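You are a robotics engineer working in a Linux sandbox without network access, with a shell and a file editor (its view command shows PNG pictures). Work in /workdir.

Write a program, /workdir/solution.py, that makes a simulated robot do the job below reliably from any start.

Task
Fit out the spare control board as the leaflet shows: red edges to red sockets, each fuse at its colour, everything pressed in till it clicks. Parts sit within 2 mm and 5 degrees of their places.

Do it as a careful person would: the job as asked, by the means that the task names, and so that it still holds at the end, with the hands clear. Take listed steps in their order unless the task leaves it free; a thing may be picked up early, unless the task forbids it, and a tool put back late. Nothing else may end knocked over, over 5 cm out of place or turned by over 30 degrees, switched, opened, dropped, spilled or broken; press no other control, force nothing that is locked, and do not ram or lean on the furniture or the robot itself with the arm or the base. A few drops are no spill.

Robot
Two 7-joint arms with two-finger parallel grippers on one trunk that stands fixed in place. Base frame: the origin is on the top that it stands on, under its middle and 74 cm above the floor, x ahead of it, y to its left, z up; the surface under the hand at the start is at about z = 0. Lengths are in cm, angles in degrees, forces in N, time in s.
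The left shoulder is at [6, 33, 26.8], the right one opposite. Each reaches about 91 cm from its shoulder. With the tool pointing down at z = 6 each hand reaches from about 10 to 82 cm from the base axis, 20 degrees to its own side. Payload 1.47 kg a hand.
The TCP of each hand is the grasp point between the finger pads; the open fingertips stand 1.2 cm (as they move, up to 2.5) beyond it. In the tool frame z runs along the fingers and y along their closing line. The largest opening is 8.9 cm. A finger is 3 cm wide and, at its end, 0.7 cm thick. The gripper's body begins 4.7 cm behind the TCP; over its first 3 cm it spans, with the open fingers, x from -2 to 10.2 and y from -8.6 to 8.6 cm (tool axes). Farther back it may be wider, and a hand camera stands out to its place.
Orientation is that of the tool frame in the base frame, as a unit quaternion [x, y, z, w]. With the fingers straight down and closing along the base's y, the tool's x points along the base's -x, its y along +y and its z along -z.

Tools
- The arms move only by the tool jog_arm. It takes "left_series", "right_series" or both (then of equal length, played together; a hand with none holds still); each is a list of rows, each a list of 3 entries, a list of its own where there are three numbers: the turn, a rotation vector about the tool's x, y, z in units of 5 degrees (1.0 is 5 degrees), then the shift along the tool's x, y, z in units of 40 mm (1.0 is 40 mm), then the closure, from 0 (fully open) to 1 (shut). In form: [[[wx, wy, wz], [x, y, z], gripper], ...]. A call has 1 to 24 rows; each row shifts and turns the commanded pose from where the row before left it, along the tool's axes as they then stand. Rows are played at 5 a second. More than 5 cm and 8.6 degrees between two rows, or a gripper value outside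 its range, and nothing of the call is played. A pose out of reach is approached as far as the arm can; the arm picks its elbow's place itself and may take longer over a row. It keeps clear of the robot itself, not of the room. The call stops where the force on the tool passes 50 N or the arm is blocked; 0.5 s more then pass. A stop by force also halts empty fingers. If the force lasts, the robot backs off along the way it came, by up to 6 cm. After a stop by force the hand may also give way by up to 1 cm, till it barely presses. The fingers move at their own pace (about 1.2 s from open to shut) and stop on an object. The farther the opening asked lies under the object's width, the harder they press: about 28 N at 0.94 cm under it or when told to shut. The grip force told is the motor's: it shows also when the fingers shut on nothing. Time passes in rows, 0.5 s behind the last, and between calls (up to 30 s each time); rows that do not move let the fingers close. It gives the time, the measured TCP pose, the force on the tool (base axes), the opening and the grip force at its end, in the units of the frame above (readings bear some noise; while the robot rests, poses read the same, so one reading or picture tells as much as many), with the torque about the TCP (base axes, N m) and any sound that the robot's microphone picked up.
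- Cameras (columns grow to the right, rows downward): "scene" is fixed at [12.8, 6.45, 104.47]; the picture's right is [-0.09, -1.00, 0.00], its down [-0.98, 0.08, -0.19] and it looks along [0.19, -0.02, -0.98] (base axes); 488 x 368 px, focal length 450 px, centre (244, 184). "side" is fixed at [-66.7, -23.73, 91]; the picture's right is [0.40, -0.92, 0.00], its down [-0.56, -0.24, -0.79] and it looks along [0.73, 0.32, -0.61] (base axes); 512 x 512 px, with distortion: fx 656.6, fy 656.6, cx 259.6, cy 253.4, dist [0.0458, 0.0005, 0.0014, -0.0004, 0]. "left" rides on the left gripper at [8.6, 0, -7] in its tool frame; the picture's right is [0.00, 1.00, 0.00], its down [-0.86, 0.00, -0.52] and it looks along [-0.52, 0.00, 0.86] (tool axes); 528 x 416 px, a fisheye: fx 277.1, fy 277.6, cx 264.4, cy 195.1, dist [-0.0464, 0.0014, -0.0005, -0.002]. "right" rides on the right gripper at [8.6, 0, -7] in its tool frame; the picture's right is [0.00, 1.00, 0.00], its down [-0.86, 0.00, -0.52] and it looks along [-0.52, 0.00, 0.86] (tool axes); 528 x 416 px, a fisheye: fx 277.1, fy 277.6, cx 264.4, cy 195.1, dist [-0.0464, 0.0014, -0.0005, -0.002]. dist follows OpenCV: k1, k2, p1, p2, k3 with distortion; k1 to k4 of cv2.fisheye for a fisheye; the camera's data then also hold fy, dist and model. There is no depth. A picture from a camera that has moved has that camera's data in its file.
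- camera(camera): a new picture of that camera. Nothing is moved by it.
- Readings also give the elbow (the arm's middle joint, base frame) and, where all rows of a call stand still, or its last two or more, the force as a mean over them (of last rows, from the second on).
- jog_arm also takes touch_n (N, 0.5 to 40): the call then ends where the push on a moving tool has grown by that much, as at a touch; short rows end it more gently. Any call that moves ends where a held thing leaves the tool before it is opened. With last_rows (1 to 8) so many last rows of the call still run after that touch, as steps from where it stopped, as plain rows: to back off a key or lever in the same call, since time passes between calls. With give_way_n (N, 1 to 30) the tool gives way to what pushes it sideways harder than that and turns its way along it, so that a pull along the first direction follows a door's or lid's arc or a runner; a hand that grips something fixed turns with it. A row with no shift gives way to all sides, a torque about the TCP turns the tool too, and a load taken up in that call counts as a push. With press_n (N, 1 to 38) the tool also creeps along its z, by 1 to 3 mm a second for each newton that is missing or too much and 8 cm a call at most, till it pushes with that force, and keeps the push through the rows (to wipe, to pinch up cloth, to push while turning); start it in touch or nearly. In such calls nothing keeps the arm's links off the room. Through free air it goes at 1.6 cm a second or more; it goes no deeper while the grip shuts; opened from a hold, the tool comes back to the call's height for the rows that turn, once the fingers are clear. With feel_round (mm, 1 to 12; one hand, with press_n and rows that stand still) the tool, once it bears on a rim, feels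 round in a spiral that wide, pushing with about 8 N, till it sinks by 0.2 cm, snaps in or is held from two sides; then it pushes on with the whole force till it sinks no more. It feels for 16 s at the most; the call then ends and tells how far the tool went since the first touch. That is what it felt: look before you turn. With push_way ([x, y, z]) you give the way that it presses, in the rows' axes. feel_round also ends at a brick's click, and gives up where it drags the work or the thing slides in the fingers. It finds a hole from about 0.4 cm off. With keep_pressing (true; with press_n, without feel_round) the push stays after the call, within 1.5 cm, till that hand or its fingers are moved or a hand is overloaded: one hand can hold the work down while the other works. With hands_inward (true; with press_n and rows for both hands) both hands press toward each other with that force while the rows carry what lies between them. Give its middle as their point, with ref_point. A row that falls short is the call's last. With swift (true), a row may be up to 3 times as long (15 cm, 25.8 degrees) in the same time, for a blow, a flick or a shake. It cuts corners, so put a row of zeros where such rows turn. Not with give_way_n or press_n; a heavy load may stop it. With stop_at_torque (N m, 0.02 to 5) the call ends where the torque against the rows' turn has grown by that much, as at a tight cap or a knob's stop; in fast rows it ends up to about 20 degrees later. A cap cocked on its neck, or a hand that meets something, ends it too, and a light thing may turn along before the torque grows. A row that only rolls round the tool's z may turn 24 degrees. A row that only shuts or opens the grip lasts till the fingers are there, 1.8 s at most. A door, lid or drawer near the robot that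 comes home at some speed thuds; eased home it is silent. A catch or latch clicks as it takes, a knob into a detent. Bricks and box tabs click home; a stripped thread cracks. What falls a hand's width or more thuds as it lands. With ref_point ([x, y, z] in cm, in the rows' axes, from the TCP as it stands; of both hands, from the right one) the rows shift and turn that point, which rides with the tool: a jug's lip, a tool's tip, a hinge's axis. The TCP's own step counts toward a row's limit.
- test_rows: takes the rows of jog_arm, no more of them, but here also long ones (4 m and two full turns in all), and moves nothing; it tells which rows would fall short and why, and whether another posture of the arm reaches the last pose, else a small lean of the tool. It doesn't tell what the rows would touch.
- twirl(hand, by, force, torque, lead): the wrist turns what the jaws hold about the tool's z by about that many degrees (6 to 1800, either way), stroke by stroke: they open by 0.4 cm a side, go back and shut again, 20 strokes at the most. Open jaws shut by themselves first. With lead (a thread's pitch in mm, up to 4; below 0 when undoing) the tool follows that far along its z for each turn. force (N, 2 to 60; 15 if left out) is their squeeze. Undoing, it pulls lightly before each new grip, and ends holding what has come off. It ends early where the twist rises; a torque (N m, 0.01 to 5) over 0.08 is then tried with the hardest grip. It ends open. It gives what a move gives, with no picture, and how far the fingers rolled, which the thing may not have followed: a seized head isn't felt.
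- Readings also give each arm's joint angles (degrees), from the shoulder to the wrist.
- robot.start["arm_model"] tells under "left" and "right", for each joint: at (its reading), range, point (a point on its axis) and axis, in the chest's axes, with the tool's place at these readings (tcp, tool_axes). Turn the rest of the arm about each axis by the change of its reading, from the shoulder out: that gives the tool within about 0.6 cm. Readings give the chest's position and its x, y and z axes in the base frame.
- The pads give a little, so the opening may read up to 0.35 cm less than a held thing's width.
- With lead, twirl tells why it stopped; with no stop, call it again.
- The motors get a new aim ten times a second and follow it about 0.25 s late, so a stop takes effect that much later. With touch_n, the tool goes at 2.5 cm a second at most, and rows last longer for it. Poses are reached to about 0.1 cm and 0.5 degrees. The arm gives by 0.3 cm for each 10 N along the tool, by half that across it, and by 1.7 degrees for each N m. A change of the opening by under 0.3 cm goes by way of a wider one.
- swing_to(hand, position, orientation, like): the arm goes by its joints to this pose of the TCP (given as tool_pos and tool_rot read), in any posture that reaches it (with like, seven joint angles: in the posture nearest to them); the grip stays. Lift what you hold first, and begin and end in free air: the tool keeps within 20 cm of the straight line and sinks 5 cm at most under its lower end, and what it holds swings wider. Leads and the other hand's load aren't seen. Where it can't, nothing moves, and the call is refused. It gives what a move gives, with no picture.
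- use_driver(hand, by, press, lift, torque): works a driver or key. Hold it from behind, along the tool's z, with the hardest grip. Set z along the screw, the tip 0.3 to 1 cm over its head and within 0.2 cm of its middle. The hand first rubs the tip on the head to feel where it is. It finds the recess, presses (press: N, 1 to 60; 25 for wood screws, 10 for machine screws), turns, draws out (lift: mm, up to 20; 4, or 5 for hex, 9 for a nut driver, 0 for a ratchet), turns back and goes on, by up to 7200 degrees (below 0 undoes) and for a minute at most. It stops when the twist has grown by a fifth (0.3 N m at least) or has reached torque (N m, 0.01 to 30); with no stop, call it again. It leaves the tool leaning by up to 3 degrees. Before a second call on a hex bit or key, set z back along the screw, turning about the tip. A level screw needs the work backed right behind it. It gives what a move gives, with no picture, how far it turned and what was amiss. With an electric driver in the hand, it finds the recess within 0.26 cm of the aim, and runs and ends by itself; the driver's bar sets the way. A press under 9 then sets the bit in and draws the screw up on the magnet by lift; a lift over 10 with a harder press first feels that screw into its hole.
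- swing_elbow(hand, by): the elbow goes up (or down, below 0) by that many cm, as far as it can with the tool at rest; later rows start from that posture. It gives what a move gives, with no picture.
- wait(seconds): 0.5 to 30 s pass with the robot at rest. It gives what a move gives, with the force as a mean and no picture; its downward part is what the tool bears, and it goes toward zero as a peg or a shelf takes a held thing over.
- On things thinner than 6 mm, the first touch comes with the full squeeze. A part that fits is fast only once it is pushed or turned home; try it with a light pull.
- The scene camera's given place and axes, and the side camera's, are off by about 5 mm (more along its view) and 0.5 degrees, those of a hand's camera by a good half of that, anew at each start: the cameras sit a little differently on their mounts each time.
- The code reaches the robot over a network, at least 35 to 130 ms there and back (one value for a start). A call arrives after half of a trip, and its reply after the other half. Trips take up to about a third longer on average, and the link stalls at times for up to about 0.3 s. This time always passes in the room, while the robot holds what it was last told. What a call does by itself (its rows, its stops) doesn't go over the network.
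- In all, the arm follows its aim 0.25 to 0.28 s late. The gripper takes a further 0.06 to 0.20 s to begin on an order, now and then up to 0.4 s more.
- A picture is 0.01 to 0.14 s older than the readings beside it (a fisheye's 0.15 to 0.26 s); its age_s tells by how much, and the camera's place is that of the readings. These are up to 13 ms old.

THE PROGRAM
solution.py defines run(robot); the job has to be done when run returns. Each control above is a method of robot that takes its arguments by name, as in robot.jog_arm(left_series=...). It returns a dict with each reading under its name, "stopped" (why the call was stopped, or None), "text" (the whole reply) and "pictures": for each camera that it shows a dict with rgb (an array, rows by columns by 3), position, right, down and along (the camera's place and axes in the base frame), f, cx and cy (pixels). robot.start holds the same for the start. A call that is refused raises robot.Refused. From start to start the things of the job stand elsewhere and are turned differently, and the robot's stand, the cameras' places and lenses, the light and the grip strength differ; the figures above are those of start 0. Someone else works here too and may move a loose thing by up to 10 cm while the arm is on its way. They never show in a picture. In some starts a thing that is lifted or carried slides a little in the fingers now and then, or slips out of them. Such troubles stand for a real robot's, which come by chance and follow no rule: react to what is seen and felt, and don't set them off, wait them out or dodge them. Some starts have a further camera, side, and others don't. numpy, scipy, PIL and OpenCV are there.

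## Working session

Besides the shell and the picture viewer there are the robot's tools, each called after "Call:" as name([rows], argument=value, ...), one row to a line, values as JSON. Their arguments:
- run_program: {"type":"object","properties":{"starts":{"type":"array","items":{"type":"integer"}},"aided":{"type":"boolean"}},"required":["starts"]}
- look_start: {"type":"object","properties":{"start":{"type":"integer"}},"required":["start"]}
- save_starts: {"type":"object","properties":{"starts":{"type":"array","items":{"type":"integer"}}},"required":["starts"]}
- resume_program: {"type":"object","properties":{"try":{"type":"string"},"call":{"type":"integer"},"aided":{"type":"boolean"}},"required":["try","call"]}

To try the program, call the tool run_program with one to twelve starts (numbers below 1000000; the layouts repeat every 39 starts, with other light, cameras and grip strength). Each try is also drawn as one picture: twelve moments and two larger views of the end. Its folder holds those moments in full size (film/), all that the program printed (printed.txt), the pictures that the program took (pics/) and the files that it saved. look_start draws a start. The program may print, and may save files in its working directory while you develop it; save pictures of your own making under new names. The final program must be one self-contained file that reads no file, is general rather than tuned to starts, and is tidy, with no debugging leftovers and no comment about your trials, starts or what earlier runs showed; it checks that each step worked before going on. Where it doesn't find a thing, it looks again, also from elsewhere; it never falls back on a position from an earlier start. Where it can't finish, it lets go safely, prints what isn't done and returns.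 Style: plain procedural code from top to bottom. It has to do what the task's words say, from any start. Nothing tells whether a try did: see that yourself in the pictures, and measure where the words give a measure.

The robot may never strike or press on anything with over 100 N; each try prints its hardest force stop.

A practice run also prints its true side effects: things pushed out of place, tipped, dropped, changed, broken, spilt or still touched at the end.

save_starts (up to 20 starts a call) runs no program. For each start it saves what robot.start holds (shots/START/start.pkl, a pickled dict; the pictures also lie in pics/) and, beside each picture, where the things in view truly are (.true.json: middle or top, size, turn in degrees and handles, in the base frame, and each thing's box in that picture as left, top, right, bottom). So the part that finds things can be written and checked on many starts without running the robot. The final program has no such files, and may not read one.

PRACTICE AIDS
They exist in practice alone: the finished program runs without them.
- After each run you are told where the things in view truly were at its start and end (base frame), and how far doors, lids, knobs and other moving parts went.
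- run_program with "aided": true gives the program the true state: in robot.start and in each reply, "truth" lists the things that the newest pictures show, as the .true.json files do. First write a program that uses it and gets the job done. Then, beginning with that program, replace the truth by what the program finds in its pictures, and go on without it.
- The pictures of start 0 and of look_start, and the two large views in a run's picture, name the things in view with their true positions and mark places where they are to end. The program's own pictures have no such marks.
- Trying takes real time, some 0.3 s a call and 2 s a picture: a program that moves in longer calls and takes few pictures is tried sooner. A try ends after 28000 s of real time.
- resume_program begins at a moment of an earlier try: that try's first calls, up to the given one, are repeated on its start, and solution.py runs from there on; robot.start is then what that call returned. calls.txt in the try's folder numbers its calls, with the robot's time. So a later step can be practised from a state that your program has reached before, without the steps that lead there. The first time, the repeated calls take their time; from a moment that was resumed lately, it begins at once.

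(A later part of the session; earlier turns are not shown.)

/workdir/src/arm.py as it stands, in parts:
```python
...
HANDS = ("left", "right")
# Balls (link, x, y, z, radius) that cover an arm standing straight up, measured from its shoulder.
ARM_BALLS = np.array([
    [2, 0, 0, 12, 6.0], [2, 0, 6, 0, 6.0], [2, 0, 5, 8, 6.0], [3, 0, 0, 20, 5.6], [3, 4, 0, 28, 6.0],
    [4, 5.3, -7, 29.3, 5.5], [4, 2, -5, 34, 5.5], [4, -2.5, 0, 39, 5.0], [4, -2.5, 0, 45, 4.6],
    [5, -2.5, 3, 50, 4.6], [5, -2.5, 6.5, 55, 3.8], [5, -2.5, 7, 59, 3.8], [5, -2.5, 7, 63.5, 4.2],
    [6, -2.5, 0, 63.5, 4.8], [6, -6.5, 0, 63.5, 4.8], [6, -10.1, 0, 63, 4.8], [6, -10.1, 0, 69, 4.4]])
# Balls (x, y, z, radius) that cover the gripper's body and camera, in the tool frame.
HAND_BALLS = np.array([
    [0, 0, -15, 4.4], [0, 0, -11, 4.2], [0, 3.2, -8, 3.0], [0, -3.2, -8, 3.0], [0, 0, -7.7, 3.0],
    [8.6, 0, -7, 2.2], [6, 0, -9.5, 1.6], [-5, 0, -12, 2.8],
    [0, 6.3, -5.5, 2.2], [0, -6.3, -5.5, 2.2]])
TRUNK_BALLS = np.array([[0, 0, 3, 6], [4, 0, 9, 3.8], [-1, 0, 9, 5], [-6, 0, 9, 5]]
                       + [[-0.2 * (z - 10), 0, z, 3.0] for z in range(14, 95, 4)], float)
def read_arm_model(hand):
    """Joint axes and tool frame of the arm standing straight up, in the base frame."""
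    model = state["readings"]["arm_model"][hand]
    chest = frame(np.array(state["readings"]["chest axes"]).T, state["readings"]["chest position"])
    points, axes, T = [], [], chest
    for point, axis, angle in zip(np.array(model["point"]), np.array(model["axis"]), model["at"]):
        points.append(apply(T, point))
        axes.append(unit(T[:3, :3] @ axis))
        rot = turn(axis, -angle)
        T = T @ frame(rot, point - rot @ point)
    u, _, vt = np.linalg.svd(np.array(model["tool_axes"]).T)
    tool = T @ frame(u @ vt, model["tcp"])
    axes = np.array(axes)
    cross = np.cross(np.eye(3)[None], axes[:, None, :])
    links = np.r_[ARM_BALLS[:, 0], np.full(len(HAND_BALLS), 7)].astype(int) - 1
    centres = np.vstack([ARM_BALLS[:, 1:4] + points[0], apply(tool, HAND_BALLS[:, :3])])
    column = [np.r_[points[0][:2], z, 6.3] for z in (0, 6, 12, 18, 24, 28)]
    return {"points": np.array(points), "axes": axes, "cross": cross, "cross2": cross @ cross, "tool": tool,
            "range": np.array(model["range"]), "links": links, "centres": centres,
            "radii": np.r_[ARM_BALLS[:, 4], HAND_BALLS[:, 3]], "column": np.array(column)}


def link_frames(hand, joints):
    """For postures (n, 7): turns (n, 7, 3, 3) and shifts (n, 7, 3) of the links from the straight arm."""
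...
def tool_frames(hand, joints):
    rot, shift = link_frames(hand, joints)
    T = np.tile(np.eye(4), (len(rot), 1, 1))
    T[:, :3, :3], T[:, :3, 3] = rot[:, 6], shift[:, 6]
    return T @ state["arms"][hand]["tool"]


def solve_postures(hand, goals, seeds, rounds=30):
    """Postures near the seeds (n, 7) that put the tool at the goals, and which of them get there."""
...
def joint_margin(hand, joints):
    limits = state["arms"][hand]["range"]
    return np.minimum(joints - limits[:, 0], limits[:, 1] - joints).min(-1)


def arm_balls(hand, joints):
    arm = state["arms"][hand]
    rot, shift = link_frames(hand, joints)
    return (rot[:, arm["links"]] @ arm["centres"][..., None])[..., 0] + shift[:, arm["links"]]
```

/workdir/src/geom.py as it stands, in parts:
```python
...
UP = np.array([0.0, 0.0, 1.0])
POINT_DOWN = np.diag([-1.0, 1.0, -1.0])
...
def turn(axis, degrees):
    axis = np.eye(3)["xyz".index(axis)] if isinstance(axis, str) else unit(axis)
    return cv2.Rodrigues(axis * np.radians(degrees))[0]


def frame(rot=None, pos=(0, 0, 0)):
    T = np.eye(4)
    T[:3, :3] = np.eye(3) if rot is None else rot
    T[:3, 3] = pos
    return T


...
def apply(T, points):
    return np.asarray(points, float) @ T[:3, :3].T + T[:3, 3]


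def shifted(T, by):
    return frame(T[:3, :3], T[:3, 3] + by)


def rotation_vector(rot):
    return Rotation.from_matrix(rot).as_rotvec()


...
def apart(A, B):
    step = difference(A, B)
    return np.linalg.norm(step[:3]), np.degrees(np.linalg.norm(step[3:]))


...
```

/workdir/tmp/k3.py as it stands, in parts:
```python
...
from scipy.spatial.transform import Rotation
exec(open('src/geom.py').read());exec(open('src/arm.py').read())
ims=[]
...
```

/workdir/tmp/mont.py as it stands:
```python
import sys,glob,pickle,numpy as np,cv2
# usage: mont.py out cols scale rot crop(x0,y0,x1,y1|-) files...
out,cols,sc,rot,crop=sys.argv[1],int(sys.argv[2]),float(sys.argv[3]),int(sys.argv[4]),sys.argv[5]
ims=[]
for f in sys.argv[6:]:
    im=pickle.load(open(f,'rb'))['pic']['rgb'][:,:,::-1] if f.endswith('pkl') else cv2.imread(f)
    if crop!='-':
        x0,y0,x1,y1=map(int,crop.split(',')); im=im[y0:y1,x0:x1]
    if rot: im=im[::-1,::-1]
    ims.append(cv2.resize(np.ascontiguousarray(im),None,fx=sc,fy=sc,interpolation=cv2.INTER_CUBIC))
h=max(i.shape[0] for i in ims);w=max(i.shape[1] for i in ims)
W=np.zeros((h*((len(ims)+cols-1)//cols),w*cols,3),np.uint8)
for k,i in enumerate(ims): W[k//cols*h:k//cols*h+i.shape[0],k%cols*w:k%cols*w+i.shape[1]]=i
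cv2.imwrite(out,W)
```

View /workdir/tmp/a.png

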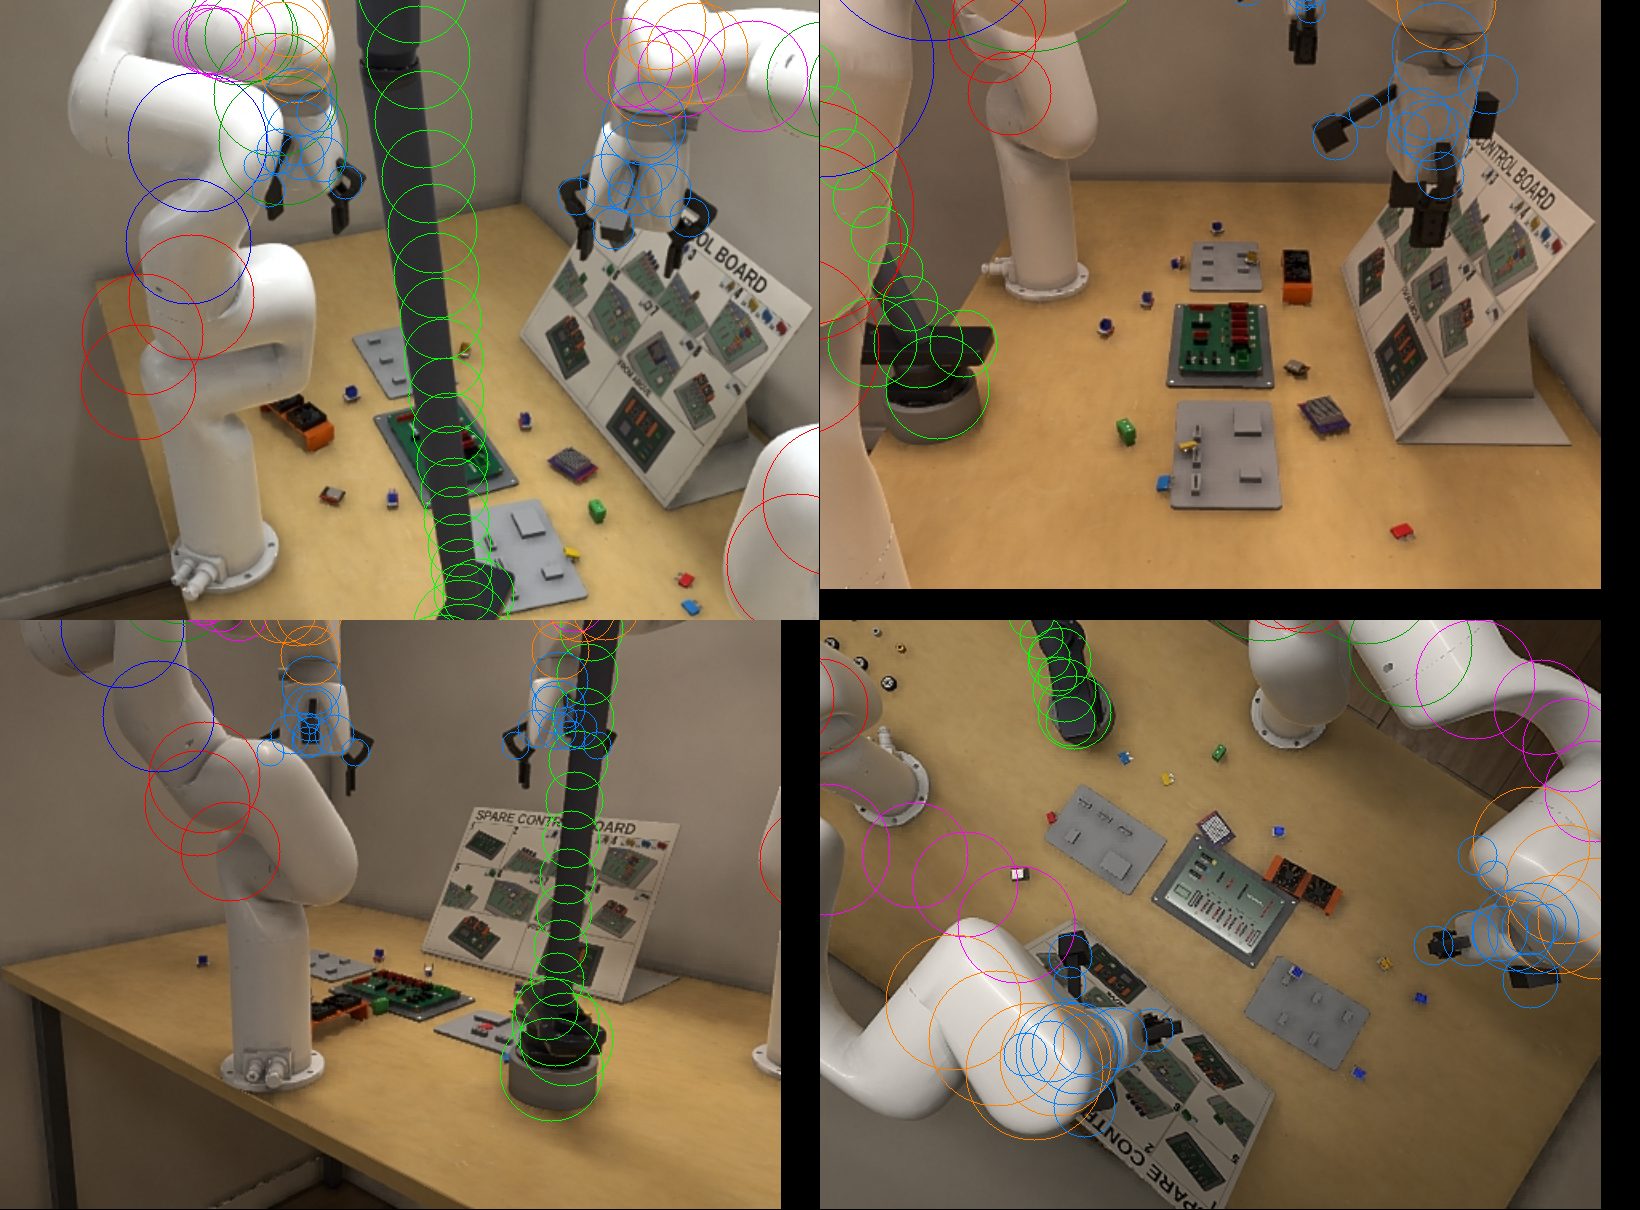

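```bash
cd /workdir; python3 - <<'E'
s=open('src/arm.py').read()
i=s.index('ARM_BALLS = '); j=s.index('TRUNK_BALLS = ')
s=s[:i]+'''ARM_BALLS = np.array([
    [2, 0, 8, 0, 6.0], [2, 0, 8, 9, 6.0], [2, 0, 0, 11, 5.8], [3, 0, 0, 20, 5.4], [3, 4.5, 0, 28.5, 5.6],
    [4, 5.3, -9, 29.3, 5.2], [4, 0, -8, 36, 5.2], [4, -2.5, 0, 39, 5.0], [4, -2.5, 0, 45, 4.6],
    [5, -2.5, -2, 50, 4.4], [5, -2.5, -6.5, 54, 3.4], [5, -2.5, -7.5, 59, 3.4], [5, -2.5, -7, 63.5, 4.2],
    [6, -2.5, 0, 63.5, 4.8], [6, -6.5, 0, 63.5, 4.8], [6, -10.1, 0, 63, 4.8], [6, -10.1, 0, 69, 4.4]])
# Balls (x, y, z, radius) that cover the gripper's body, knuckles and camera, in the tool frame.
HAND_BALLS = np.array([
    [0, 0, -15, 4.4], [0, 0, -11.5, 4.2], [0, 3.2, -7.7, 3.0], [0, -3.2, -7.7, 3.0], [0, 0, -7.7, 3.0],
    [8.6, 0, -7, 2.3], [5.5, 0, -9, 1.6], [-4.3, 0, -9.8, 2.9],
    [0, 6.5, -5.5, 2.2], [0, -6.5, -5.5, 2.2]])
'''+s[j:]
s=s.replace("# Balls (link, x, y, z, radius) that cover an arm standing straight up, measured from its shoulder.","# Balls (link, x, y, z, radius) that cover the right arm standing straight up, from its shoulder;\n# the left arm is its mirror image.")
s=s.replace("centres = np.vstack([ARM_BALLS[:, 1:4] + points[0],","mirror = [1, 1 if hand == \"right\" else -1, 1]\n    centres = np.vstack([ARM_BALLS[:, 1:4] * mirror + points[0],")
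s+='''

def box_distance(points, boxes):
    """Least signed distance of points (..., 3) from boxes given as (frame, half sizes)."""
    least = np.full(points.shape[:-1], 99.0)
    for T, half in boxes:
        out = np.abs((points - T[:3, 3]) @ T[:3, :3]) - half
        least = np.minimum(least, np.linalg.norm(np.maximum(out, 0), axis=-1) + np.minimum(out.max(-1), 0))
    return least


def ball_gap(centres, radii, others):
    """Least gap between balls (n, k, 3) and fixed balls (m, 4)."""
    squared = (centres ** 2).sum(-1)[..., None] - 2 * centres @ others[:, :3].T + (others[:, :3] ** 2).sum(-1)
    return (np.sqrt(np.maximum(squared, 0)) - others[:, 3] - radii[:, None]).min((1, 2))


def other_hand(hand):
    return HANDS[1 - HANDS.index(hand)]


def joints_of(hand):
    return np.array(state["readings"][hand + "_joint angles"])


def clearance(hand, joints, extra=(), other=None):
    """Least gap (cm) from the arm in these postures to the room, the things and the robot itself.

    extra holds further balls in the tool frame; other is the other arm's posture, if it counts.
    """
    arm = state["arms"][hand]
    joints = np.atleast_2d(joints)
    centres, radii, links = arm_balls(hand, joints), arm["radii"], arm["links"]
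    if len(extra):
        tools = tool_frames(hand, joints)
        more = (tools[:, None, :3, :3] @ extra[:, :3, None])[..., 0] + tools[:, None, :3, 3]
        centres, radii = np.concatenate([centres, more], 1), np.r_[radii, extra[:, 3]]
        links = np.r_[links, np.full(len(extra), 6)]
    room = np.minimum(centres[..., 2], box_distance(centres, state["walls"]) - 2)
    low = centres[..., 2] - radii < 9
    room[low] = np.minimum(room[low], box_distance(centres[low], low_boxes()))
    gap = (room - radii).min(1)
    fixed = np.vstack([TRUNK_BALLS, state["arms"][other_hand(hand)]["column"]])
    gap = np.minimum(gap, ball_gap(centres, radii, fixed) - 0.5)
    gap = np.minimum(gap, ball_gap(centres[:, links >= 4], radii[links >= 4], arm["column"]) - 0.5)
    for near, far in ((links == 1, links >= 4), (links == 2, links >= 5), ((links == 3) | (links == 4), links == 6)):
        between = np.linalg.norm(centres[:, near, None] - centres[:, None, far], axis=-1)
        gap = np.minimum(gap, (between - radii[near, None] - radii[far]).min((1, 2)))
    if other is not None:
        name = other_hand(hand)
        balls = np.c_[arm_balls(name, other)[0], state["arms"][name]["radii"]]
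        tips = np.r_[tool_frames(name, other)[0, :3, 3], 6.0]
        gap = np.minimum(gap, ball_gap(centres, radii, np.vstack([balls, tips])) - 2)
    return gap


def travel_balls(hand):
    """Balls round the fingers and what they hold, for moves through free air."""
    half = state["readings"][hand + "_finger_gap"] / 2 + 0.4
    balls = [[0, half, 0.8, 2.2], [0, -half, 0.8, 2.2]]
    part = state["held"][hand]
    if part is not None:
        lo, hi = MODELS[part["kind"]]["bounds"]
        radius = np.linalg.norm((hi - lo)[1:]) / 2 + 0.3
        for x in np.linspace(lo[0], hi[0], 5)[[1, 3]]:
            balls.append(np.r_[apply(part["in_hand"], np.r_[x, (lo + hi)[1:] / 2]), radius])
    return np.array(balls)


def posture_cost(hand, joints, gap):
    """Low for postures with room to spare, far from the joints' limits and with the elbow up."""
    limits = state["arms"][hand]["range"]
    margins = np.minimum(joints - limits[:, 0], limits[:, 1] - joints)
    rot, shift = link_frames(hand, joints)
    elbow = (rot[:, 3] @ state["arms"][hand]["points"][3] + shift[:, 3])[:, 2]
    return ((np.maximum(0, 1 - margins / 30) ** 2).sum(1) * 4 + np.maximum(0, 1 - gap / 5) ** 2 * 4
            + np.maximum(0, 1 - np.abs(joints[:, 5]) / 25) ** 2 + np.maximum(0, 1 - (joints[:, 3] - 20) / 25) * 2
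            + (56 - elbow) / 15 + (joints[:, 4] / 130) ** 2 + (joints[:, 2] / 130) ** 2)


def find_postures(hand, goals, least_gap=0.6, seeds=24, other=None):
    """For each goal, the clear postures that reach it and their costs, best first."""
    arm = state["arms"][hand]
    goals = np.array(goals).reshape(-1, 4, 4)
    q = state["random"].normal([0, 10, 0, 110, 0, 50, 0], [40, 35, 50, 30, 70, 45, 130], (len(goals), seeds, 7))
    toward = goals[:, :3, 3] - 20 * goals[:, :3, 2] - arm["points"][0]
    q[..., 0] += (np.degrees(np.arctan2(toward[:, 1], toward[:, 0])) * arm["axes"][0, 2])[:, None]
    q[:, 0] = joints_of(hand)
    q = np.clip(q.reshape(-1, 7), arm["range"][:, 0], arm["range"][:, 1])
    q, good = solve_postures(hand, np.repeat(goals, seeds, 0), q)
    good &= joint_margin(hand, q) > 5
    cost = np.full(len(q), np.inf)
    if good.any():
        gap = clearance(hand, q[good], other=other)
        cost[good] = np.where(gap >= least_gap, posture_cost(hand, q[good], gap), np.inf)
    found = []
    for postures, costs in zip(q.reshape(-1, seeds, 7), cost.reshape(-1, seeds)):
        order = np.argsort(costs)[:np.isfinite(costs).sum()]
        found.append((postures[order], costs[order]))
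    return found


def plan_path(hand, start, goal):
    """Postures to pass, ending with the goal, such that straight joint moves between them are clear."""
    extra, other = travel_balls(hand), joints_of(other_hand(hand))
    weights = np.array([1, 1, 0.8, 0.8, 0.5, 0.5, 0.3])
    ends = np.array([start, goal])
    end_gaps = clearance(hand, ends, extra, other)

    def clear(a, b):
        q = np.linspace(a, b, 3 + int(np.abs((b - a) * weights).max() / 2))
        from_ends = np.linalg.norm((q[:, None] - ends) * weights, axis=-1)
        needed = np.minimum(2.5, (end_gaps - 0.4 + from_ends / 25).min(1))
        return bool((clearance(hand, q, extra, other) >= needed).all())

    if clear(start, goal):
        return [goal]
    trees = [[(start, None)], [(goal, None)]]
    for tree, tool in zip(trees, tool_frames(hand, ends)):
        for rise in (5, 12, 22):
            q, good = solve_postures(hand, shifted(tool, rise * UP), tree[-1][0])
            if good[0] and clear(tree[-1][0], q[0]):
                tree.append((q[0], len(tree) - 1))
    limits = state["arms"][hand]["range"]
    for attempt in range(1500):
        tree, target = trees[attempt % 2], trees[1 - attempt % 2]
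        if attempt >= 2:
            aim = start + (goal - start) * state["random"].uniform() + state["random"].normal(0, 20 + attempt / 15, 7)
            aim = np.clip(aim, limits[:, 0] + 8, limits[:, 1] - 8)
            near = int(np.argmin([np.linalg.norm((q - aim) * weights) for q, _ in tree]))
            aim = tree[near][0] + (aim - tree[near][0]) * min(1, 50 / np.linalg.norm((aim - tree[near][0]) * weights))
            if not clear(tree[near][0], aim):
                continue
            tree.append((aim, near))
        near = int(np.argmin([np.linalg.norm((q - tree[-1][0]) * weights) for q, _ in target]))
        if clear(tree[-1][0], target[near][0]):
            break
    else:
        return None
    halves = []
    for nodes, index in ((tree, len(tree) - 1), (target, near)):
        halves.append([])
        while index is not None:
            halves[-1].append(nodes[index][0])
            index = nodes[index][1]
    first, second = halves if tree is trees[0] else halves[::-1]
    chain, path = first[::-1] + second, []
    while len(chain) > 1:
        reach = next(i for i in range(len(chain) - 1, 0, -1) if i == 1 or clear(chain[0], chain[i]))
        chain = chain[reach:]
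        path.append(chain[0])
    return path
'''
open('src/arm.py','w').write(s)
E
cat > src/head.py <<'E'
import cv2
import numpy as np
from scipy.spatial.transform import Rotation

state = {}

E
cat > src/motion.py <<'E'
# ---------------------------------------------------------------- moving the hands

FULL_GAP = 8.9


def call(name, **arguments):
    reply = getattr(state["robot"], name)(**arguments)
    state["readings"].update(reply)
    trace(name, arguments, reply)
    return reply


def tool_pose(hand):
    readings = state["readings"]
    return frame(Rotation.from_quat(readings[hand + "_tool_rot"]).as_matrix(), readings[hand + "_tool_pos"])


def rows_between(start, goal, closure, step, degrees):
    spin = rotation_vector(start[:3, :3].T @ goal[:3, :3])
    shift = goal[:3, 3] - start[:3, 3]
    count = max(1, int(np.ceil(max(np.linalg.norm(shift) / step, np.degrees(np.linalg.norm(spin)) / degrees))))
    rows = []
    for i in range(count):
        rot = start[:3, :3] @ cv2.Rodrigues(spin * i / count)[0]
        rows.append([(np.degrees(spin) / count / 5).tolist(), (rot.T @ shift / count / 4).tolist(), float(closure)])
    return rows


def jog(hand, *goals, step=2.5, degrees=7.0, rest=0, **options):
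    """Leads the commanded pose straight through the goals; gives the last reply."""
    rows, start = [], state["aim"][hand]
    for goal in goals:
        rows += rows_between(start, goal, state["closure"][hand], step, degrees)
        start = goal
    rows += [[[0, 0, 0], [0, 0, 0], float(state["closure"][hand])]] * rest
    for i in range(0, len(rows), 24):
        reply = call("jog_arm", **{hand + "_series": rows[i:i + 24]}, **options)
        if reply["stopped"]:
            break
    distance, angle = apart(tool_pose(hand), start)
    state["aim"][hand] = tool_pose(hand) if reply["stopped"] or distance > 1.2 or angle > 3 else start
    return reply


def arrived(hand, goal):
    distance, angle = apart(tool_pose(hand), goal)
    return distance < 0.8 and angle < 3


def set_gap(hand, gap):
    state["closure"][hand] = float(np.clip(1 - gap / FULL_GAP, 0, 1))
    return jog(hand, state["aim"][hand])[hand + "_finger_gap"]


def swing(hand, posture, goal=None):
    """One joint move to the posture, in halves where the tool would stray far from the straight line."""
    start = joints_of(hand)
    tips = tool_frames(hand, np.linspace(start, posture, 9))[:, :3, 3]
    stray = np.linalg.norm(tips - np.linspace(tips[0], tips[-1], 9), axis=1).max()
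    if stray > 12 or tips[:, 2].min() < min(tips[0, 2], tips[-1, 2]) - 3:
        return swing(hand, (start + posture) / 2) and swing(hand, posture, goal)
    goal = tool_frames(hand, posture)[0] if goal is None else goal
    try:
        reply = call("swing_to", hand=hand, position=goal[:3, 3].tolist(), like=posture.tolist(),
                     orientation=Rotation.from_matrix(goal[:3, :3]).as_quat().tolist())
    except state["robot"].Refused as refusal:
        trace("refused", posture, refusal)
        return False
    done = not reply["stopped"] and arrived(hand, goal)
    state["aim"][hand] = goal if done else tool_pose(hand)
    return done


def travel(hand, goal, postures=None):
    """Brings the tool through free air to the goal, in one of the given or of the best postures."""
    if postures is None:
        postures, costs = find_postures(hand, goal, seeds=60, other=joints_of(other_hand(hand)))[0]
        postures = postures[np.argsort(costs + np.abs(postures - joints_of(hand)).max(1) / 120)]
    for posture in postures[:4]:
        path = plan_path(hand, joints_of(hand), posture)
        if path is not None and all(swing(hand, q) for q in path[:-1]) and swing(hand, posture, goal):
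            return True
    return False
E
cat > src/dev2.py <<'E'
import pickle, time
np.set_printoptions(precision=2, suppress=True, linewidth=200)
MODELS={}
def low_boxes(): return state['low']
def trace(name,a,r):
    if name=='refused': print('REFUSED',a,r); return
    if name in('swing_to','jog_arm'):
        h=a.get('hand') or ('left' if 'left_series' in a else 'right')
        print(name,h,'t',r['clock'],r[h+'_tool_pos'],'q',r[h+'_joint angles'],'dq',(np.array(r[h+'_joint angles'])-a['like']) if 'like' in a else '','gap',r[h+'_finger_gap'],r[h+'_grip_force'],'F',r[h+'_wrist_force'],r['stopped'] or '',[v for k,v in r.items() if 'sound' in k or 'short' in k] or '', 'real %.0f'%(time.time()-state['t0']))
def snap(c,tag=''):
    r=call('camera',camera=c); pic=r['pictures'][c]
    d={k:v for k,v in r.items() if k not in('pictures','text')}
    pickle.dump(dict(pic=pic,r=d,cam=c,tag=tag),open(f"v{state['n']:03d}_{c}_{tag}.pkl",'wb')); state['n']+=1
    return pic
def dev_init(robot,board):
    state.update(robot=robot,readings=dict(robot.start),random=np.random.default_rng(0),n=0,t0=time.time())
    state['arms']={h:read_arm_model(h) for h in HANDS}
    state['aim']={h:tool_pose(h) for h in HANDS}; state['closure']={h:0.0 for h in HANDS}; state['held']={h:None for h in HANDS}
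    B=frame(turn('z',board[2]),[board[0],board[1],0]); state['board']=B
    th=robot.start['truth']; th=th['things'] if isinstance(th,dict) else th
    state['things']=th
    state['walls']=[(B@frame(None,[0,92,0]),np.array([300,50,300])),(B@frame(None,[-111,0,0]),np.array([50,300,300])),(B@frame(None,[95,32,13]),np.array([28,12,14]))]
    state['low']=[(B@frame(None,[0,0,1]),np.array([10,6.5,1.5]))]
    for t in th:
        T=frame(turn('z',t['yaw']),t['centre'])
        if t['name']=='leaflet':
            state['walls']+=[(T@frame(turn('x',55),[0,-0.3,0]),np.array([21,16.3,.5])),(T@frame(None,[0,5,-6.5]),np.array([21,5,6.6]))]
        else:
            hs=np.array(t['size'])/2; hs[2]=(t['foot_top_z'][1]-t['foot_top_z'][0])/2
            if t['tilt']>30: hs[:2]=1.2
            state['low'].append((T,hs))
CAM=frame(np.array([[0,1,0],[-0.857,0,-0.5153],[-0.5153,0,0.857]]).T,[8.63,0,-7.0])
def view_pose(target,az,tilt,local):
    """tool whose camera side points to azimuth az, leaning toward it by tilt, with target at tool coordinates local"""
    R=turn('z',az+180)@POINT_DOWN@turn('y',-tilt)
    return frame(R,np.array(target)-R@np.array(local))
E
cat > src/e3.py <<'E'
def run(robot):
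    dev_init(robot,(34.3,16.6,-135))
    h='left'
    travel('right',frame(turn('z',0)@POINT_DOWN,[22,-28,30]))
    for az in (135,45,-45,-135):
        T=view_pose([34.3,16.6,1.5],az,0,[4,0,6])
        print('goal',az,travel(h,T)); snap(h,'b')
        for d in ([0,0,-1],[0,0,0],[1,0,0],[0,0,0]):
            jog(h,shifted(T,d))
    T=frame(turn('z',90)@POINT_DOWN,[30,12,24])
    if not travel(h,T): return
    z=-T[:3,0]
    for k,(y) in enumerate((UP,-UP,np.array([1.,0,0]),np.array([-1.,0,0]))):
        G=frame(np.column_stack([np.cross(y,z),y,z]),apply(T,[9,0,5.5 if k<2 else 3]))
        P=shifted(G,-z*9)
        if not travel('right',P): print('no',k); continue
        jog('right',G)
        for g in (8.9,4.5,2,0.5,0):
            set_gap('right',g); snap(h,f'f{k}_{g}')
        jog('right',P)
E
python3 - <<'E'
import numpy as np,cv2
from scipy.spatial.transform import Rotation
exec(open('/workdir/src/geom.py').read())
print(turn('z',180)@POINT_DOWN@turn('y',-30))
E
cat src/head.py src/geom.py src/arm.py src/motion.py src/dev2.py src/e3.py > solution.py
```

```text
[[ 8.66025404e-01 -1.22464680e-16 -5.00000000e-01]
 [-1.06057524e-16 -1.00000000e+00  6.12323400e-17]
 [-5.00000000e-01  0.00000000e+00 -8.66025404e-01]]
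```

Call:
run_program(starts=[0], aided=true)

```text
start 0: the program ran to its end; ended at 87 s after 81 calls; force stops 0; side effects: none; picture: runs/005_start0/film.png
truly, at the start (base frame, cm): axis driver middle [43.5, 8.3, 1.1], turned -58.0 degrees; axis driver middle [45.8, 23.6, 1.7], turned 96.0 degrees; axis driver middle [39.4, 32.9, 1.1], turned -125.0 degrees; axis driver middle [22.0, 18.4, 1.1], turned 117.0 degrees; extruder driver middle [56.2, 22.2, 1.1], turned -82.0 degrees; blade fuse middle [23.9, -17.9, 0.3], turned -15.0 degrees; blade fuse middle [20.1, -19.7, 0.3], turned -130.0 degrees; blade fuse middle [21.9, -5.1, 0.7], turned 121.0 degrees; host module middle [37.6, -0.4, 1.0], turned 65.0 degrees; radio module middle [19.8, 25.8, 0.7], turned 1.0 degrees; terminal block middle [29.8, -5.8, 1.1], turned -139.0 degrees; fan bridge middle [30.7, 37.0, 2.0], turned -116.0 degrees; driver holder middle [51.3, 30.1, 0.7], turned -135.0 degrees; leaflet middle [56.1, -5.2, 13.3], turned -135.0 degrees; module holder middle [20.0, 0.9, 0.7], turned -142.0 degrees
truly, at the end (base frame, cm): axis driver middle [43.5, 8.3, 1.1], turned -58.0 degrees; axis driver middle [45.8, 23.6, 1.7], turned 96.0 degrees; axis driver middle [39.4, 32.9, 1.1], turned -125.0 degrees; axis driver middle [22.0, 18.4, 1.1], turned 117.0 degrees; extruder driver middle [56.2, 22.2, 1.1], turned -82.0 degrees; blade fuse middle [23.9, -17.9, 0.3], turned -15.0 degrees; blade fuse middle [20.1, -19.7, 0.3], turned -130.0 degrees; blade fuse middle [21.9, -5.1, 0.7], turned 121.0 degrees; host module middle [37.6, -0.4, 1.0], turned 65.0 degrees; radio module middle [19.8, 25.8, 0.7], turned 1.0 degrees; terminal block middle [29.8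, -5.8, 1.1], turned -139.0 degrees; fan bridge middle [30.7, 37.0, 2.0], turned -116.0 degrees; module holder middle [20.0, 0.9, 0.7], turned -142.0 degrees; leaflet middle [56.1, -5.2, 13.3], turned -135.0 degrees; driver holder middle [51.3, 30.1, 0.7], turned -135.0 degrees
 88.2, -73.1] dq  gap 0.0 20.8 F [-0.6, 0.6, 0.1]   real 60
swing_to right t 59.5 [29.98, -6.04, 20.95] q [5.6, -8.6, 0.7, 165.9, 95.9, 87.7, -157.5] dq [-0.76  0.13  0.8   0.02  0.13  0.14 -0.23] gap 0.0 20.4 F [-0.6, 0.0, 0.4]   real 62
jog_arm right t 61.6 [30.1, 2.92, 20.95] q [16.3, -3.8, 11.5, 160.3, 116.2, 80.0, -158.8] dq  gap 0.0 20.5 F [-0.7, 1.1, 0.5]   real 63
jog_arm right t 64.4 [30.02, 3.03, 20.95] q [16.4, -3.7, 11.7, 160.3, 116.5, 79.9, -158.9] dq  gap 8.89 0.1 F [-0.5, -0.9, -0.9]   real 64
jog_arm right t 65.9 [30.02, 3.02, 20.95] q [16.4, -3.8, 11.7, 160.3, 116.5, 79.9, -158.9] dq  gap 4.49 0.0 F [0.7, -0.1, 1.6]   real 67
jog_arm right t 67.3 [30.02, 3.02, 20.94] q [16.4, -3.7, 11.7, 160.3, 116.5, 79.9, -158.9] dq  gap 1.98 0.0 F [0.0, -0.7, 0.5]   real 69
jog_arm right t 68.6 [30.02, 3.02, 20.94] q [16.4, -3.7, 11.7, 160.3, 116.5, 79.9, -158.9] dq  gap 0.54 0.1 F [0.5, -0.6, -0.1]   real 71
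jog_arm right t 69.7 [30.02, 3.02, 20.94] q [16.4, -3.7, 11.7, 160.3, 116.5, 79.9, -158.9] dq  gap 0.0 22.6 F [0.1, 0.5, -0.2]   real 73
jog_arm right t 71.1 [29.89, -6.05, 21.09] q [5.5, -9.3, 0.7, 166.3, 96.0, 87.6, -157.2] dq  gap 0.0 23.2 F [0.1, -0.5, -0.3]   real 76
swing_to right t 75.3 [18.86, -6.72, 7.77] q [20.3, -0.2, 22.1, 148.3, 36.5, 61.6, 10.2] dq [-16.36   0.12  16.32  -0.09   0.08   0.03  -0.21] gap 0.0 23.3 F [-0.4, -0.1, 0.3]   real 78
swing_to right t 77.2 [30.0, -6.02, 21.02] q [11.6, -8.8, -5.4, 165.8, 95.3, 86.8, 22.6] dq [-3.65  0.02  3.62 -0.05 -0.01  0.52 -0.01] gap 0.0 22.5 F [-0.7, 0.6, 0.0]   real 80
jog_arm right t 78.6 [30.15, 3.06, 21.07] q [22.3, -3.6, 5.6, 159.9, 115.8, 79.5, 21.2] dq  gap 0.0 23.0 F [-0.5, -0.6, -0.5]   real 81
jog_arm right t 80.8 [30.21, 3.03, 21.05] q [22.3, -3.6, 5.6, 159.8, 115.7, 79.5, 21.2] dq  gap 8.84 0.1 F [-0.1, -0.2, -0.6]   real 82
jog_arm right t 82.2 [30.21, 3.03, 21.05] q [22.3, -3.6, 5.6, 159.8, 115.7, 79.5, 21.2] dq  gap 4.5 0.1 F [-0.5, 0.7, 0.9]   real 85
jog_arm right t 83.7 [30.2, 3.03, 21.04] q [22.2, -3.6, 5.6, 159.8, 115.7, 79.5, 21.2] dq  gap 2.0 0.1 F [0.1, 0.3, 0.1]   real 87
jog_arm right t 85.0 [30.2, 3.03, 21.04] q [22.2, -3.6, 5.6, 159.8, 115.8, 79.5, 21.2] dq  gap 0.4 0.1 F [0.4, 0.0, -0.5]   real 89
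jog_arm right t 85.8 [30.19, 3.04, 21.13] q [22.3, -3.8, 5.6, 159.9, 115.7, 79.4, 21.4] dq  gap 0.0 22.4 F [-0.6, -0.3, 0.1]   real 91
jog_arm right t 87.3 [29.98, -5.95, 21.0] q [11.4, -8.8, -5.0, 165.9, 95.6, 86.7, 22.6] dq  gap 0.0 22.8 F [0.4, 0.7, -0.1]   real 93
```

```bash
cd /workdir; cut -c1-230 runs/005*/printed.txt | head -48
```

```text
swing_to right t 1.9 [22.02, -27.97, 29.99] q [19.6, -64.8, -1.1, 149.9, -1.0, 94.9, -161.1] dq [-0.18  0.08  0.15 -0.01  0.14 -0.06 -0.25] gap 8.89 0.0 F [-0.2, -0.2, 0.2]   real 1
swing_to left t 3.6 [37.04, 13.75, 7.44] q [-42.1, -11.9, 76.0, 149.0, 19.6, 35.8, 152.4] dq [-0.46 -0.13  0.7  -0.01 -0.18  0.15  0.34] gap 8.91 0.1 F [0.0, -1.3, -0.3]   real 2
goal 135 True
jog_arm left t 4.5 [37.03, 13.71, 6.54] q [-46.8, -8.9, 80.6, 149.5, 16.0, 33.2, 155.1] dq  gap 8.91 0.0 F [0.1, 0.5, 0.0]   real 5
jog_arm left t 5.3 [37.14, 13.73, 7.52] q [-41.8, -11.8, 75.5, 148.9, 19.6, 35.8, 152.3] dq  gap 8.91 0.1 F [0.4, 0.3, 0.7]   real 5
jog_arm left t 6.1 [38.04, 13.78, 7.5] q [-46.8, -9.0, 79.2, 147.5, 15.5, 35.3, 154.5] dq  gap 8.91 0.0 F [0.0, -0.4, -0.6]   real 6
jog_arm left t 6.8 [37.06, 13.87, 7.47] q [-41.4, -12.0, 75.0, 149.1, 19.9, 35.8, 152.0] dq  gap 8.91 0.0 F [0.2, -0.5, -0.2]   real 7
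swing_to left t 9.1 [31.46, 13.77, 7.49] q [29.8, -12.1, 7.9, 158.7, 2.6, 33.2, 80.1] dq [-0.54 -0.02  0.73  0.01 -0.12 -0.12  0.03] gap 8.91 0.0 F [0.0, 0.5, -0.3]   real 8
goal 45 True
jog_arm left t 9.9 [31.44, 13.71, 6.53] q [29.5, -10.2, 8.2, 159.0, 2.4, 31.1, 80.4] dq  gap 8.91 0.0 F [0.8, -0.7, -1.0]   real 10
jog_arm left t 10.7 [31.5, 13.75, 7.54] q [29.5, -12.2, 8.1, 158.7, 2.7, 33.3, 80.1] dq  gap 8.91 0.0 F [0.6, -0.1, -0.5]   real 10
jog_arm left t 11.5 [32.52, 13.8, 7.51] q [28.8, -10.5, 7.6, 157.1, 2.2, 33.3, 79.3] dq  gap 8.91 0.1 F [-0.3, -0.8, -0.3]   real 11
jog_arm left t 12.3 [31.5, 13.8, 7.53] q [29.4, -12.2, 8.2, 158.8, 2.7, 33.3, 80.0] dq  gap 8.91 0.1 F [0.2, -0.2, 0.0]   real 12
swing_to left t 14.7 [31.49, 19.44, 7.54] q [59.4, -21.9, -35.5, 163.9, -22.0, 36.2, -1.1] dq [-0.87  0.03  1.    0.15  0.08 -0.03 -0.02] gap 8.91 0.2 F [-0.1, -0.9, -0.6]   real 14
goal -45 True
jog_arm left t 15.5 [31.46, 19.43, 6.51] q [59.9, -19.4, -36.1, 164.3, -21.5, 33.4, -1.4] dq  gap 8.91 0.0 F [-0.1, -0.1, 0.0]   real 15
jog_arm left t 16.3 [31.54, 19.44, 7.58] q [59.1, -21.9, -35.2, 163.8, -21.8, 36.1, -1.1] dq  gap 8.91 0.1 F [0.7, 0.2, 0.5]   real 16
jog_arm left t 17.1 [32.5, 19.38, 7.56] q [60.0, -19.7, -36.3, 162.1, -20.5, 35.7, -2.8] dq  gap 8.91 0.0 F [-0.1, 0.3, -0.7]   real 17
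jog_arm left t 18.1 [31.48, 19.41, 7.57] q [58.9, -21.9, -34.8, 163.8, -21.6, 36.2, -1.1] dq  gap 8.91 0.0 F [-0.1, -1.2, -0.2]   real 17
swing_to left t 20.9 [37.1, 19.46, 12.53] q [34.1, -16.4, -10.7, 152.1, -4.6, 44.1, -107.8] dq [-0.23 -0.16  0.26  0.2  -0.22 -0.04  0.26] gap 8.91 0.1 F [0.7, -0.8, 0.0]   real 19
swing_to left t 22.0 [37.14, 19.42, 7.53] q [34.6, -8.3, -11.3, 154.7, -3.3, 33.4, -108.8] dq [ 0.02 -0.08  0.12 -0.06 -0.34  0.06  0.46] gap 8.91 0.0 F [-0.3, 0.4, -0.7]   real 20
goal -135 True
jog_arm left t 22.8 [37.13, 19.42, 6.51] q [34.7, -6.5, -11.4, 155.2, -2.9, 31.0, -109.1] dq  gap 8.91 0.1 F [0.5, -0.5, -0.1]   real 22
jog_arm left t 23.6 [37.09, 19.49, 7.44] q [34.4, -8.3, -11.3, 155.0, -3.4, 33.1, -108.8] dq  gap 8.91 0.1 F [-0.1, 0.5, 0.1]   real 23
jog_arm left t 24.4 [38.03, 19.47, 7.46] q [34.3, -6.7, -11.7, 153.3, -2.8, 33.2, -109.7] dq  gap 8.91 0.0 F [0.5, 0.8, -0.1]   real 24
jog_arm left t 25.2 [37.03, 19.38, 7.48] q [34.5, -8.5, -11.1, 155.1, -3.4, 33.1, -108.6] dq  gap 8.91 0.2 F [0.4, 0.0, 1.1]   real 24
swing_to left t 27.0 [29.95, 12.02, 23.97] q [25.0, -31.5, 13.9, 143.1, 7.7, 67.8, -56.0] dq [ 0.78 -0.03 -0.67  0.17 -0.44 -0.11  0.36] gap 8.91 0.2 F [-0.9, 0.5, -0.1]   real 26
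swing_to right t 33.0 [30.03, -6.0, 18.47] q [8.2, -1.7, -2.1, 164.5, 95.8, 87.9, 107.3] dq [-0.03 -0.11  0.09 -0.02  0.03 -0.27  0.33] gap 8.89 0.1 F [-0.1, 0.2, 0.4]   real 30
jog_arm right t 34.4 [29.86, 3.08, 18.51] q [18.9, 2.2, 8.8, 159.3, 116.2, 81.1, 106.6] dq  gap 8.89 0.0 F [-0.2, -0.4, 0.6]   real 31
jog_arm right t 35.2 [29.84, 3.03, 18.51] q [18.9, 2.0, 8.8, 159.5, 116.3, 81.0, 106.6] dq  gap 8.89 0.1 F [-0.2, 0.2, -0.2]   real 32
jog_arm right t 36.7 [29.84, 3.03, 18.51] q [18.9, 2.0, 8.8, 159.5, 116.3, 81.0, 106.6] dq  gap 4.49 0.1 F [0.8, -0.1, -0.3]   real 34
jog_arm right t 38.0 [29.84, 3.03, 18.5] q [18.9, 2.0, 8.8, 159.5, 116.3, 81.0, 106.6] dq  gap 2.04 0.0 F [0.5, -0.2, -0.3]   real 36
jog_arm right t 39.2 [29.8, 3.06, 18.52] q [18.9, 2.3, 8.8, 159.4, 116.3, 81.4, 106.3] dq  gap 0.49 0.0 F [-1.2, 1.0, -0.4]   real 38
jog_arm right t 40.3 [29.81, 3.06, 18.52] q [18.9, 2.3, 8.8, 159.4, 116.3, 81.4, 106.3] dq  gap 0.0 22.5 F [0.5, 0.1, 0.0]   real 40
jog_arm right t 41.8 [29.9, -5.95, 18.47] q [8.0, -1.6, -1.8, 164.7, 96.0, 88.1, 107.0] dq  gap 0.0 22.7 F [-0.8, -0.8, 0.9]   real 43
swing_to right t 45.5 [34.94, -7.25, 36.84] q [8.6, -21.8, -3.1, 166.5, 116.5, 99.8, -40.5] dq [ 0.52 -0.32 -0.47  0.12 -0.02 -0.35  0.11] gap 0.0 22.6 F [0.6, -0.1, 0.1]   real 45
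swing_to right t 46.9 [30.02, -6.0, 18.47] q [6.0, -1.3, 0.1, 164.6, 96.1, 88.5, -73.6] dq [-2.09  0.27  2.15  0.09  0.33  0.32 -0.56] gap 0.0 23.1 F [0.9, -0.8, -0.6]   real 47
jog_arm right t 48.3 [30.02, 3.12, 18.47] q [16.7, 2.9, 10.9, 159.1, 116.4, 81.5, -74.3] dq  gap 0.0 23.1 F [-0.2, -0.1, -0.7]   real 48
jog_arm right t 50.3 [30.01, 3.1, 18.47] q [16.7, 2.8, 10.9, 159.2, 116.5, 81.4, -74.3] dq  gap 8.84 0.0 F [0.9, -0.9, -0.9]   real 49
jog_arm right t 51.8 [30.01, 3.1, 18.47] q [16.7, 2.8, 10.9, 159.2, 116.5, 81.4, -74.3] dq  gap 4.47 0.0 F [-0.3, -0.4, 0.3]   real 51
jog_arm right t 53.2 [30.01, 3.1, 18.47] q [16.7, 2.8, 10.9, 159.2, 116.5, 81.4, -74.3] dq  gap 1.98 0.0 F [-0.1, -0.5, 0.3]   real 54
jog_arm right t 54.5 [30.01, 3.1, 18.46] q [16.7, 2.8, 10.9, 159.2, 116.5, 81.4, -74.3] dq  gap 0.51 0.0 F [-0.2, -0.2, 0.3]   real 56
jog_arm right t 55.6 [30.01, 3.1, 18.46] q [16.7, 2.8, 10.9, 159.2, 116.5, 81.5, -74.3] dq  gap 0.0 20.3 F [0.0, -0.1, 0.2]   real 58
jog_arm right t 57.0 [29.8, -5.93, 18.55] q [6.0, -2.0, 0.3, 165.0, 96.1, 88.2, -73.1] dq  gap 0.0 20.8 F [-0.6, 0.6, 0.1]   real 60
swing_to right t 59.5 [29.98, -6.04, 20.95] q [5.6, -8.6, 0.7, 165.9, 95.9, 87.7, -157.5] dq [-0.76  0.13  0.8   0.02  0.13  0.14 -0.23] gap 0.0 20.4 F [-0.6, 0.0, 0.4]   real 62
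jog_arm right t 61.6 [30.1, 2.92, 20.95] q [16.3, -3.8, 11.5, 160.3, 116.2, 80.0, -158.8] dq  gap 0.0 20.5 F [-0.7, 1.1, 0.5]   real 63
jog_arm right t 64.4 [30.02, 3.03, 20.95] q [16.4, -3.7, 11.7, 160.3, 116.5, 79.9, -158.9] dq  gap 8.89 0.1 F [-0.5, -0.9, -0.9]   real 64
jog_arm right t 65.9 [30.02, 3.02, 20.95] q [16.4, -3.8, 11.7, 160.3, 116.5, 79.9, -158.9] dq  gap 4.49 0.0 F [0.7, -0.1, 1.6]   real 67
```

```bash
cd /workdir; R=runs/005_start0; ls $R/*.pkl | tr '\n' ' '; python3 tmp/mont.py tmp/a.png 3 2.6 0 150,0,380,170 $R/*f0_8.9.pkl $R/*f0_2.pkl $R/*f0_0.pkl $R/*f2_8.9.pkl $R/*f2_2.pkl $R/*f2_0.pkl;  R=runs/004_start0; python3 tmp/mont.py tmp/b.png 3 2.6 0 150,220,380,416 $R/*g0.5.pkl $R/*g0.8.pkl $R/*g1.0.pkl; python3 -c "
import cv2,numpy as np
cv2.imwrite('tmp/a.png',np.vstack([cv2.imread('tmp/a.png'),cv2.imread('tmp/b.png')]))"
```

```text
runs/005_start0/v000_left_b.pkl runs/005_start0/v001_left_b.pkl runs/005_start0/v002_left_b.pkl runs/005_start0/v003_left_b.pkl runs/005_start0/v004_left_f0_8.9.pkl runs/005_start0/v005_left_f0_4.5.pkl runs/005_start0/v006_left_f0_2.pkl runs/005_start0/v007_left_f0_0.5.pkl runs/005_start0/v008_left_f0_0.pkl runs/005_start0/v009_left_f1_8.9.pkl runs/005_start0/v010_left_f1_4.5.pkl runs/005_start0/v011_left_f1_2.pkl runs/005_start0/v012_left_f1_0.5.pkl runs/005_start0/v013_left_f1_0.pkl runs/005_start0/v014_left_f2_8.9.pkl runs/005_start0/v015_left_f2_4.5.pkl runs/005_start0/v016_left_f2_2.pkl runs/005_start0/v017_left_f2_0.5.pkl runs/005_start0/v018_left_f2_0.pkl runs/005_start0/v019_left_f3_8.9.pkl runs/005_start0/v020_left_f3_4.5.pkl runs/005_start0/v021_left_f3_2.pkl runs/005_start0/v022_left_f3_0.5.pkl runs/005_start0/v023_left_f3_0.pkl 
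```

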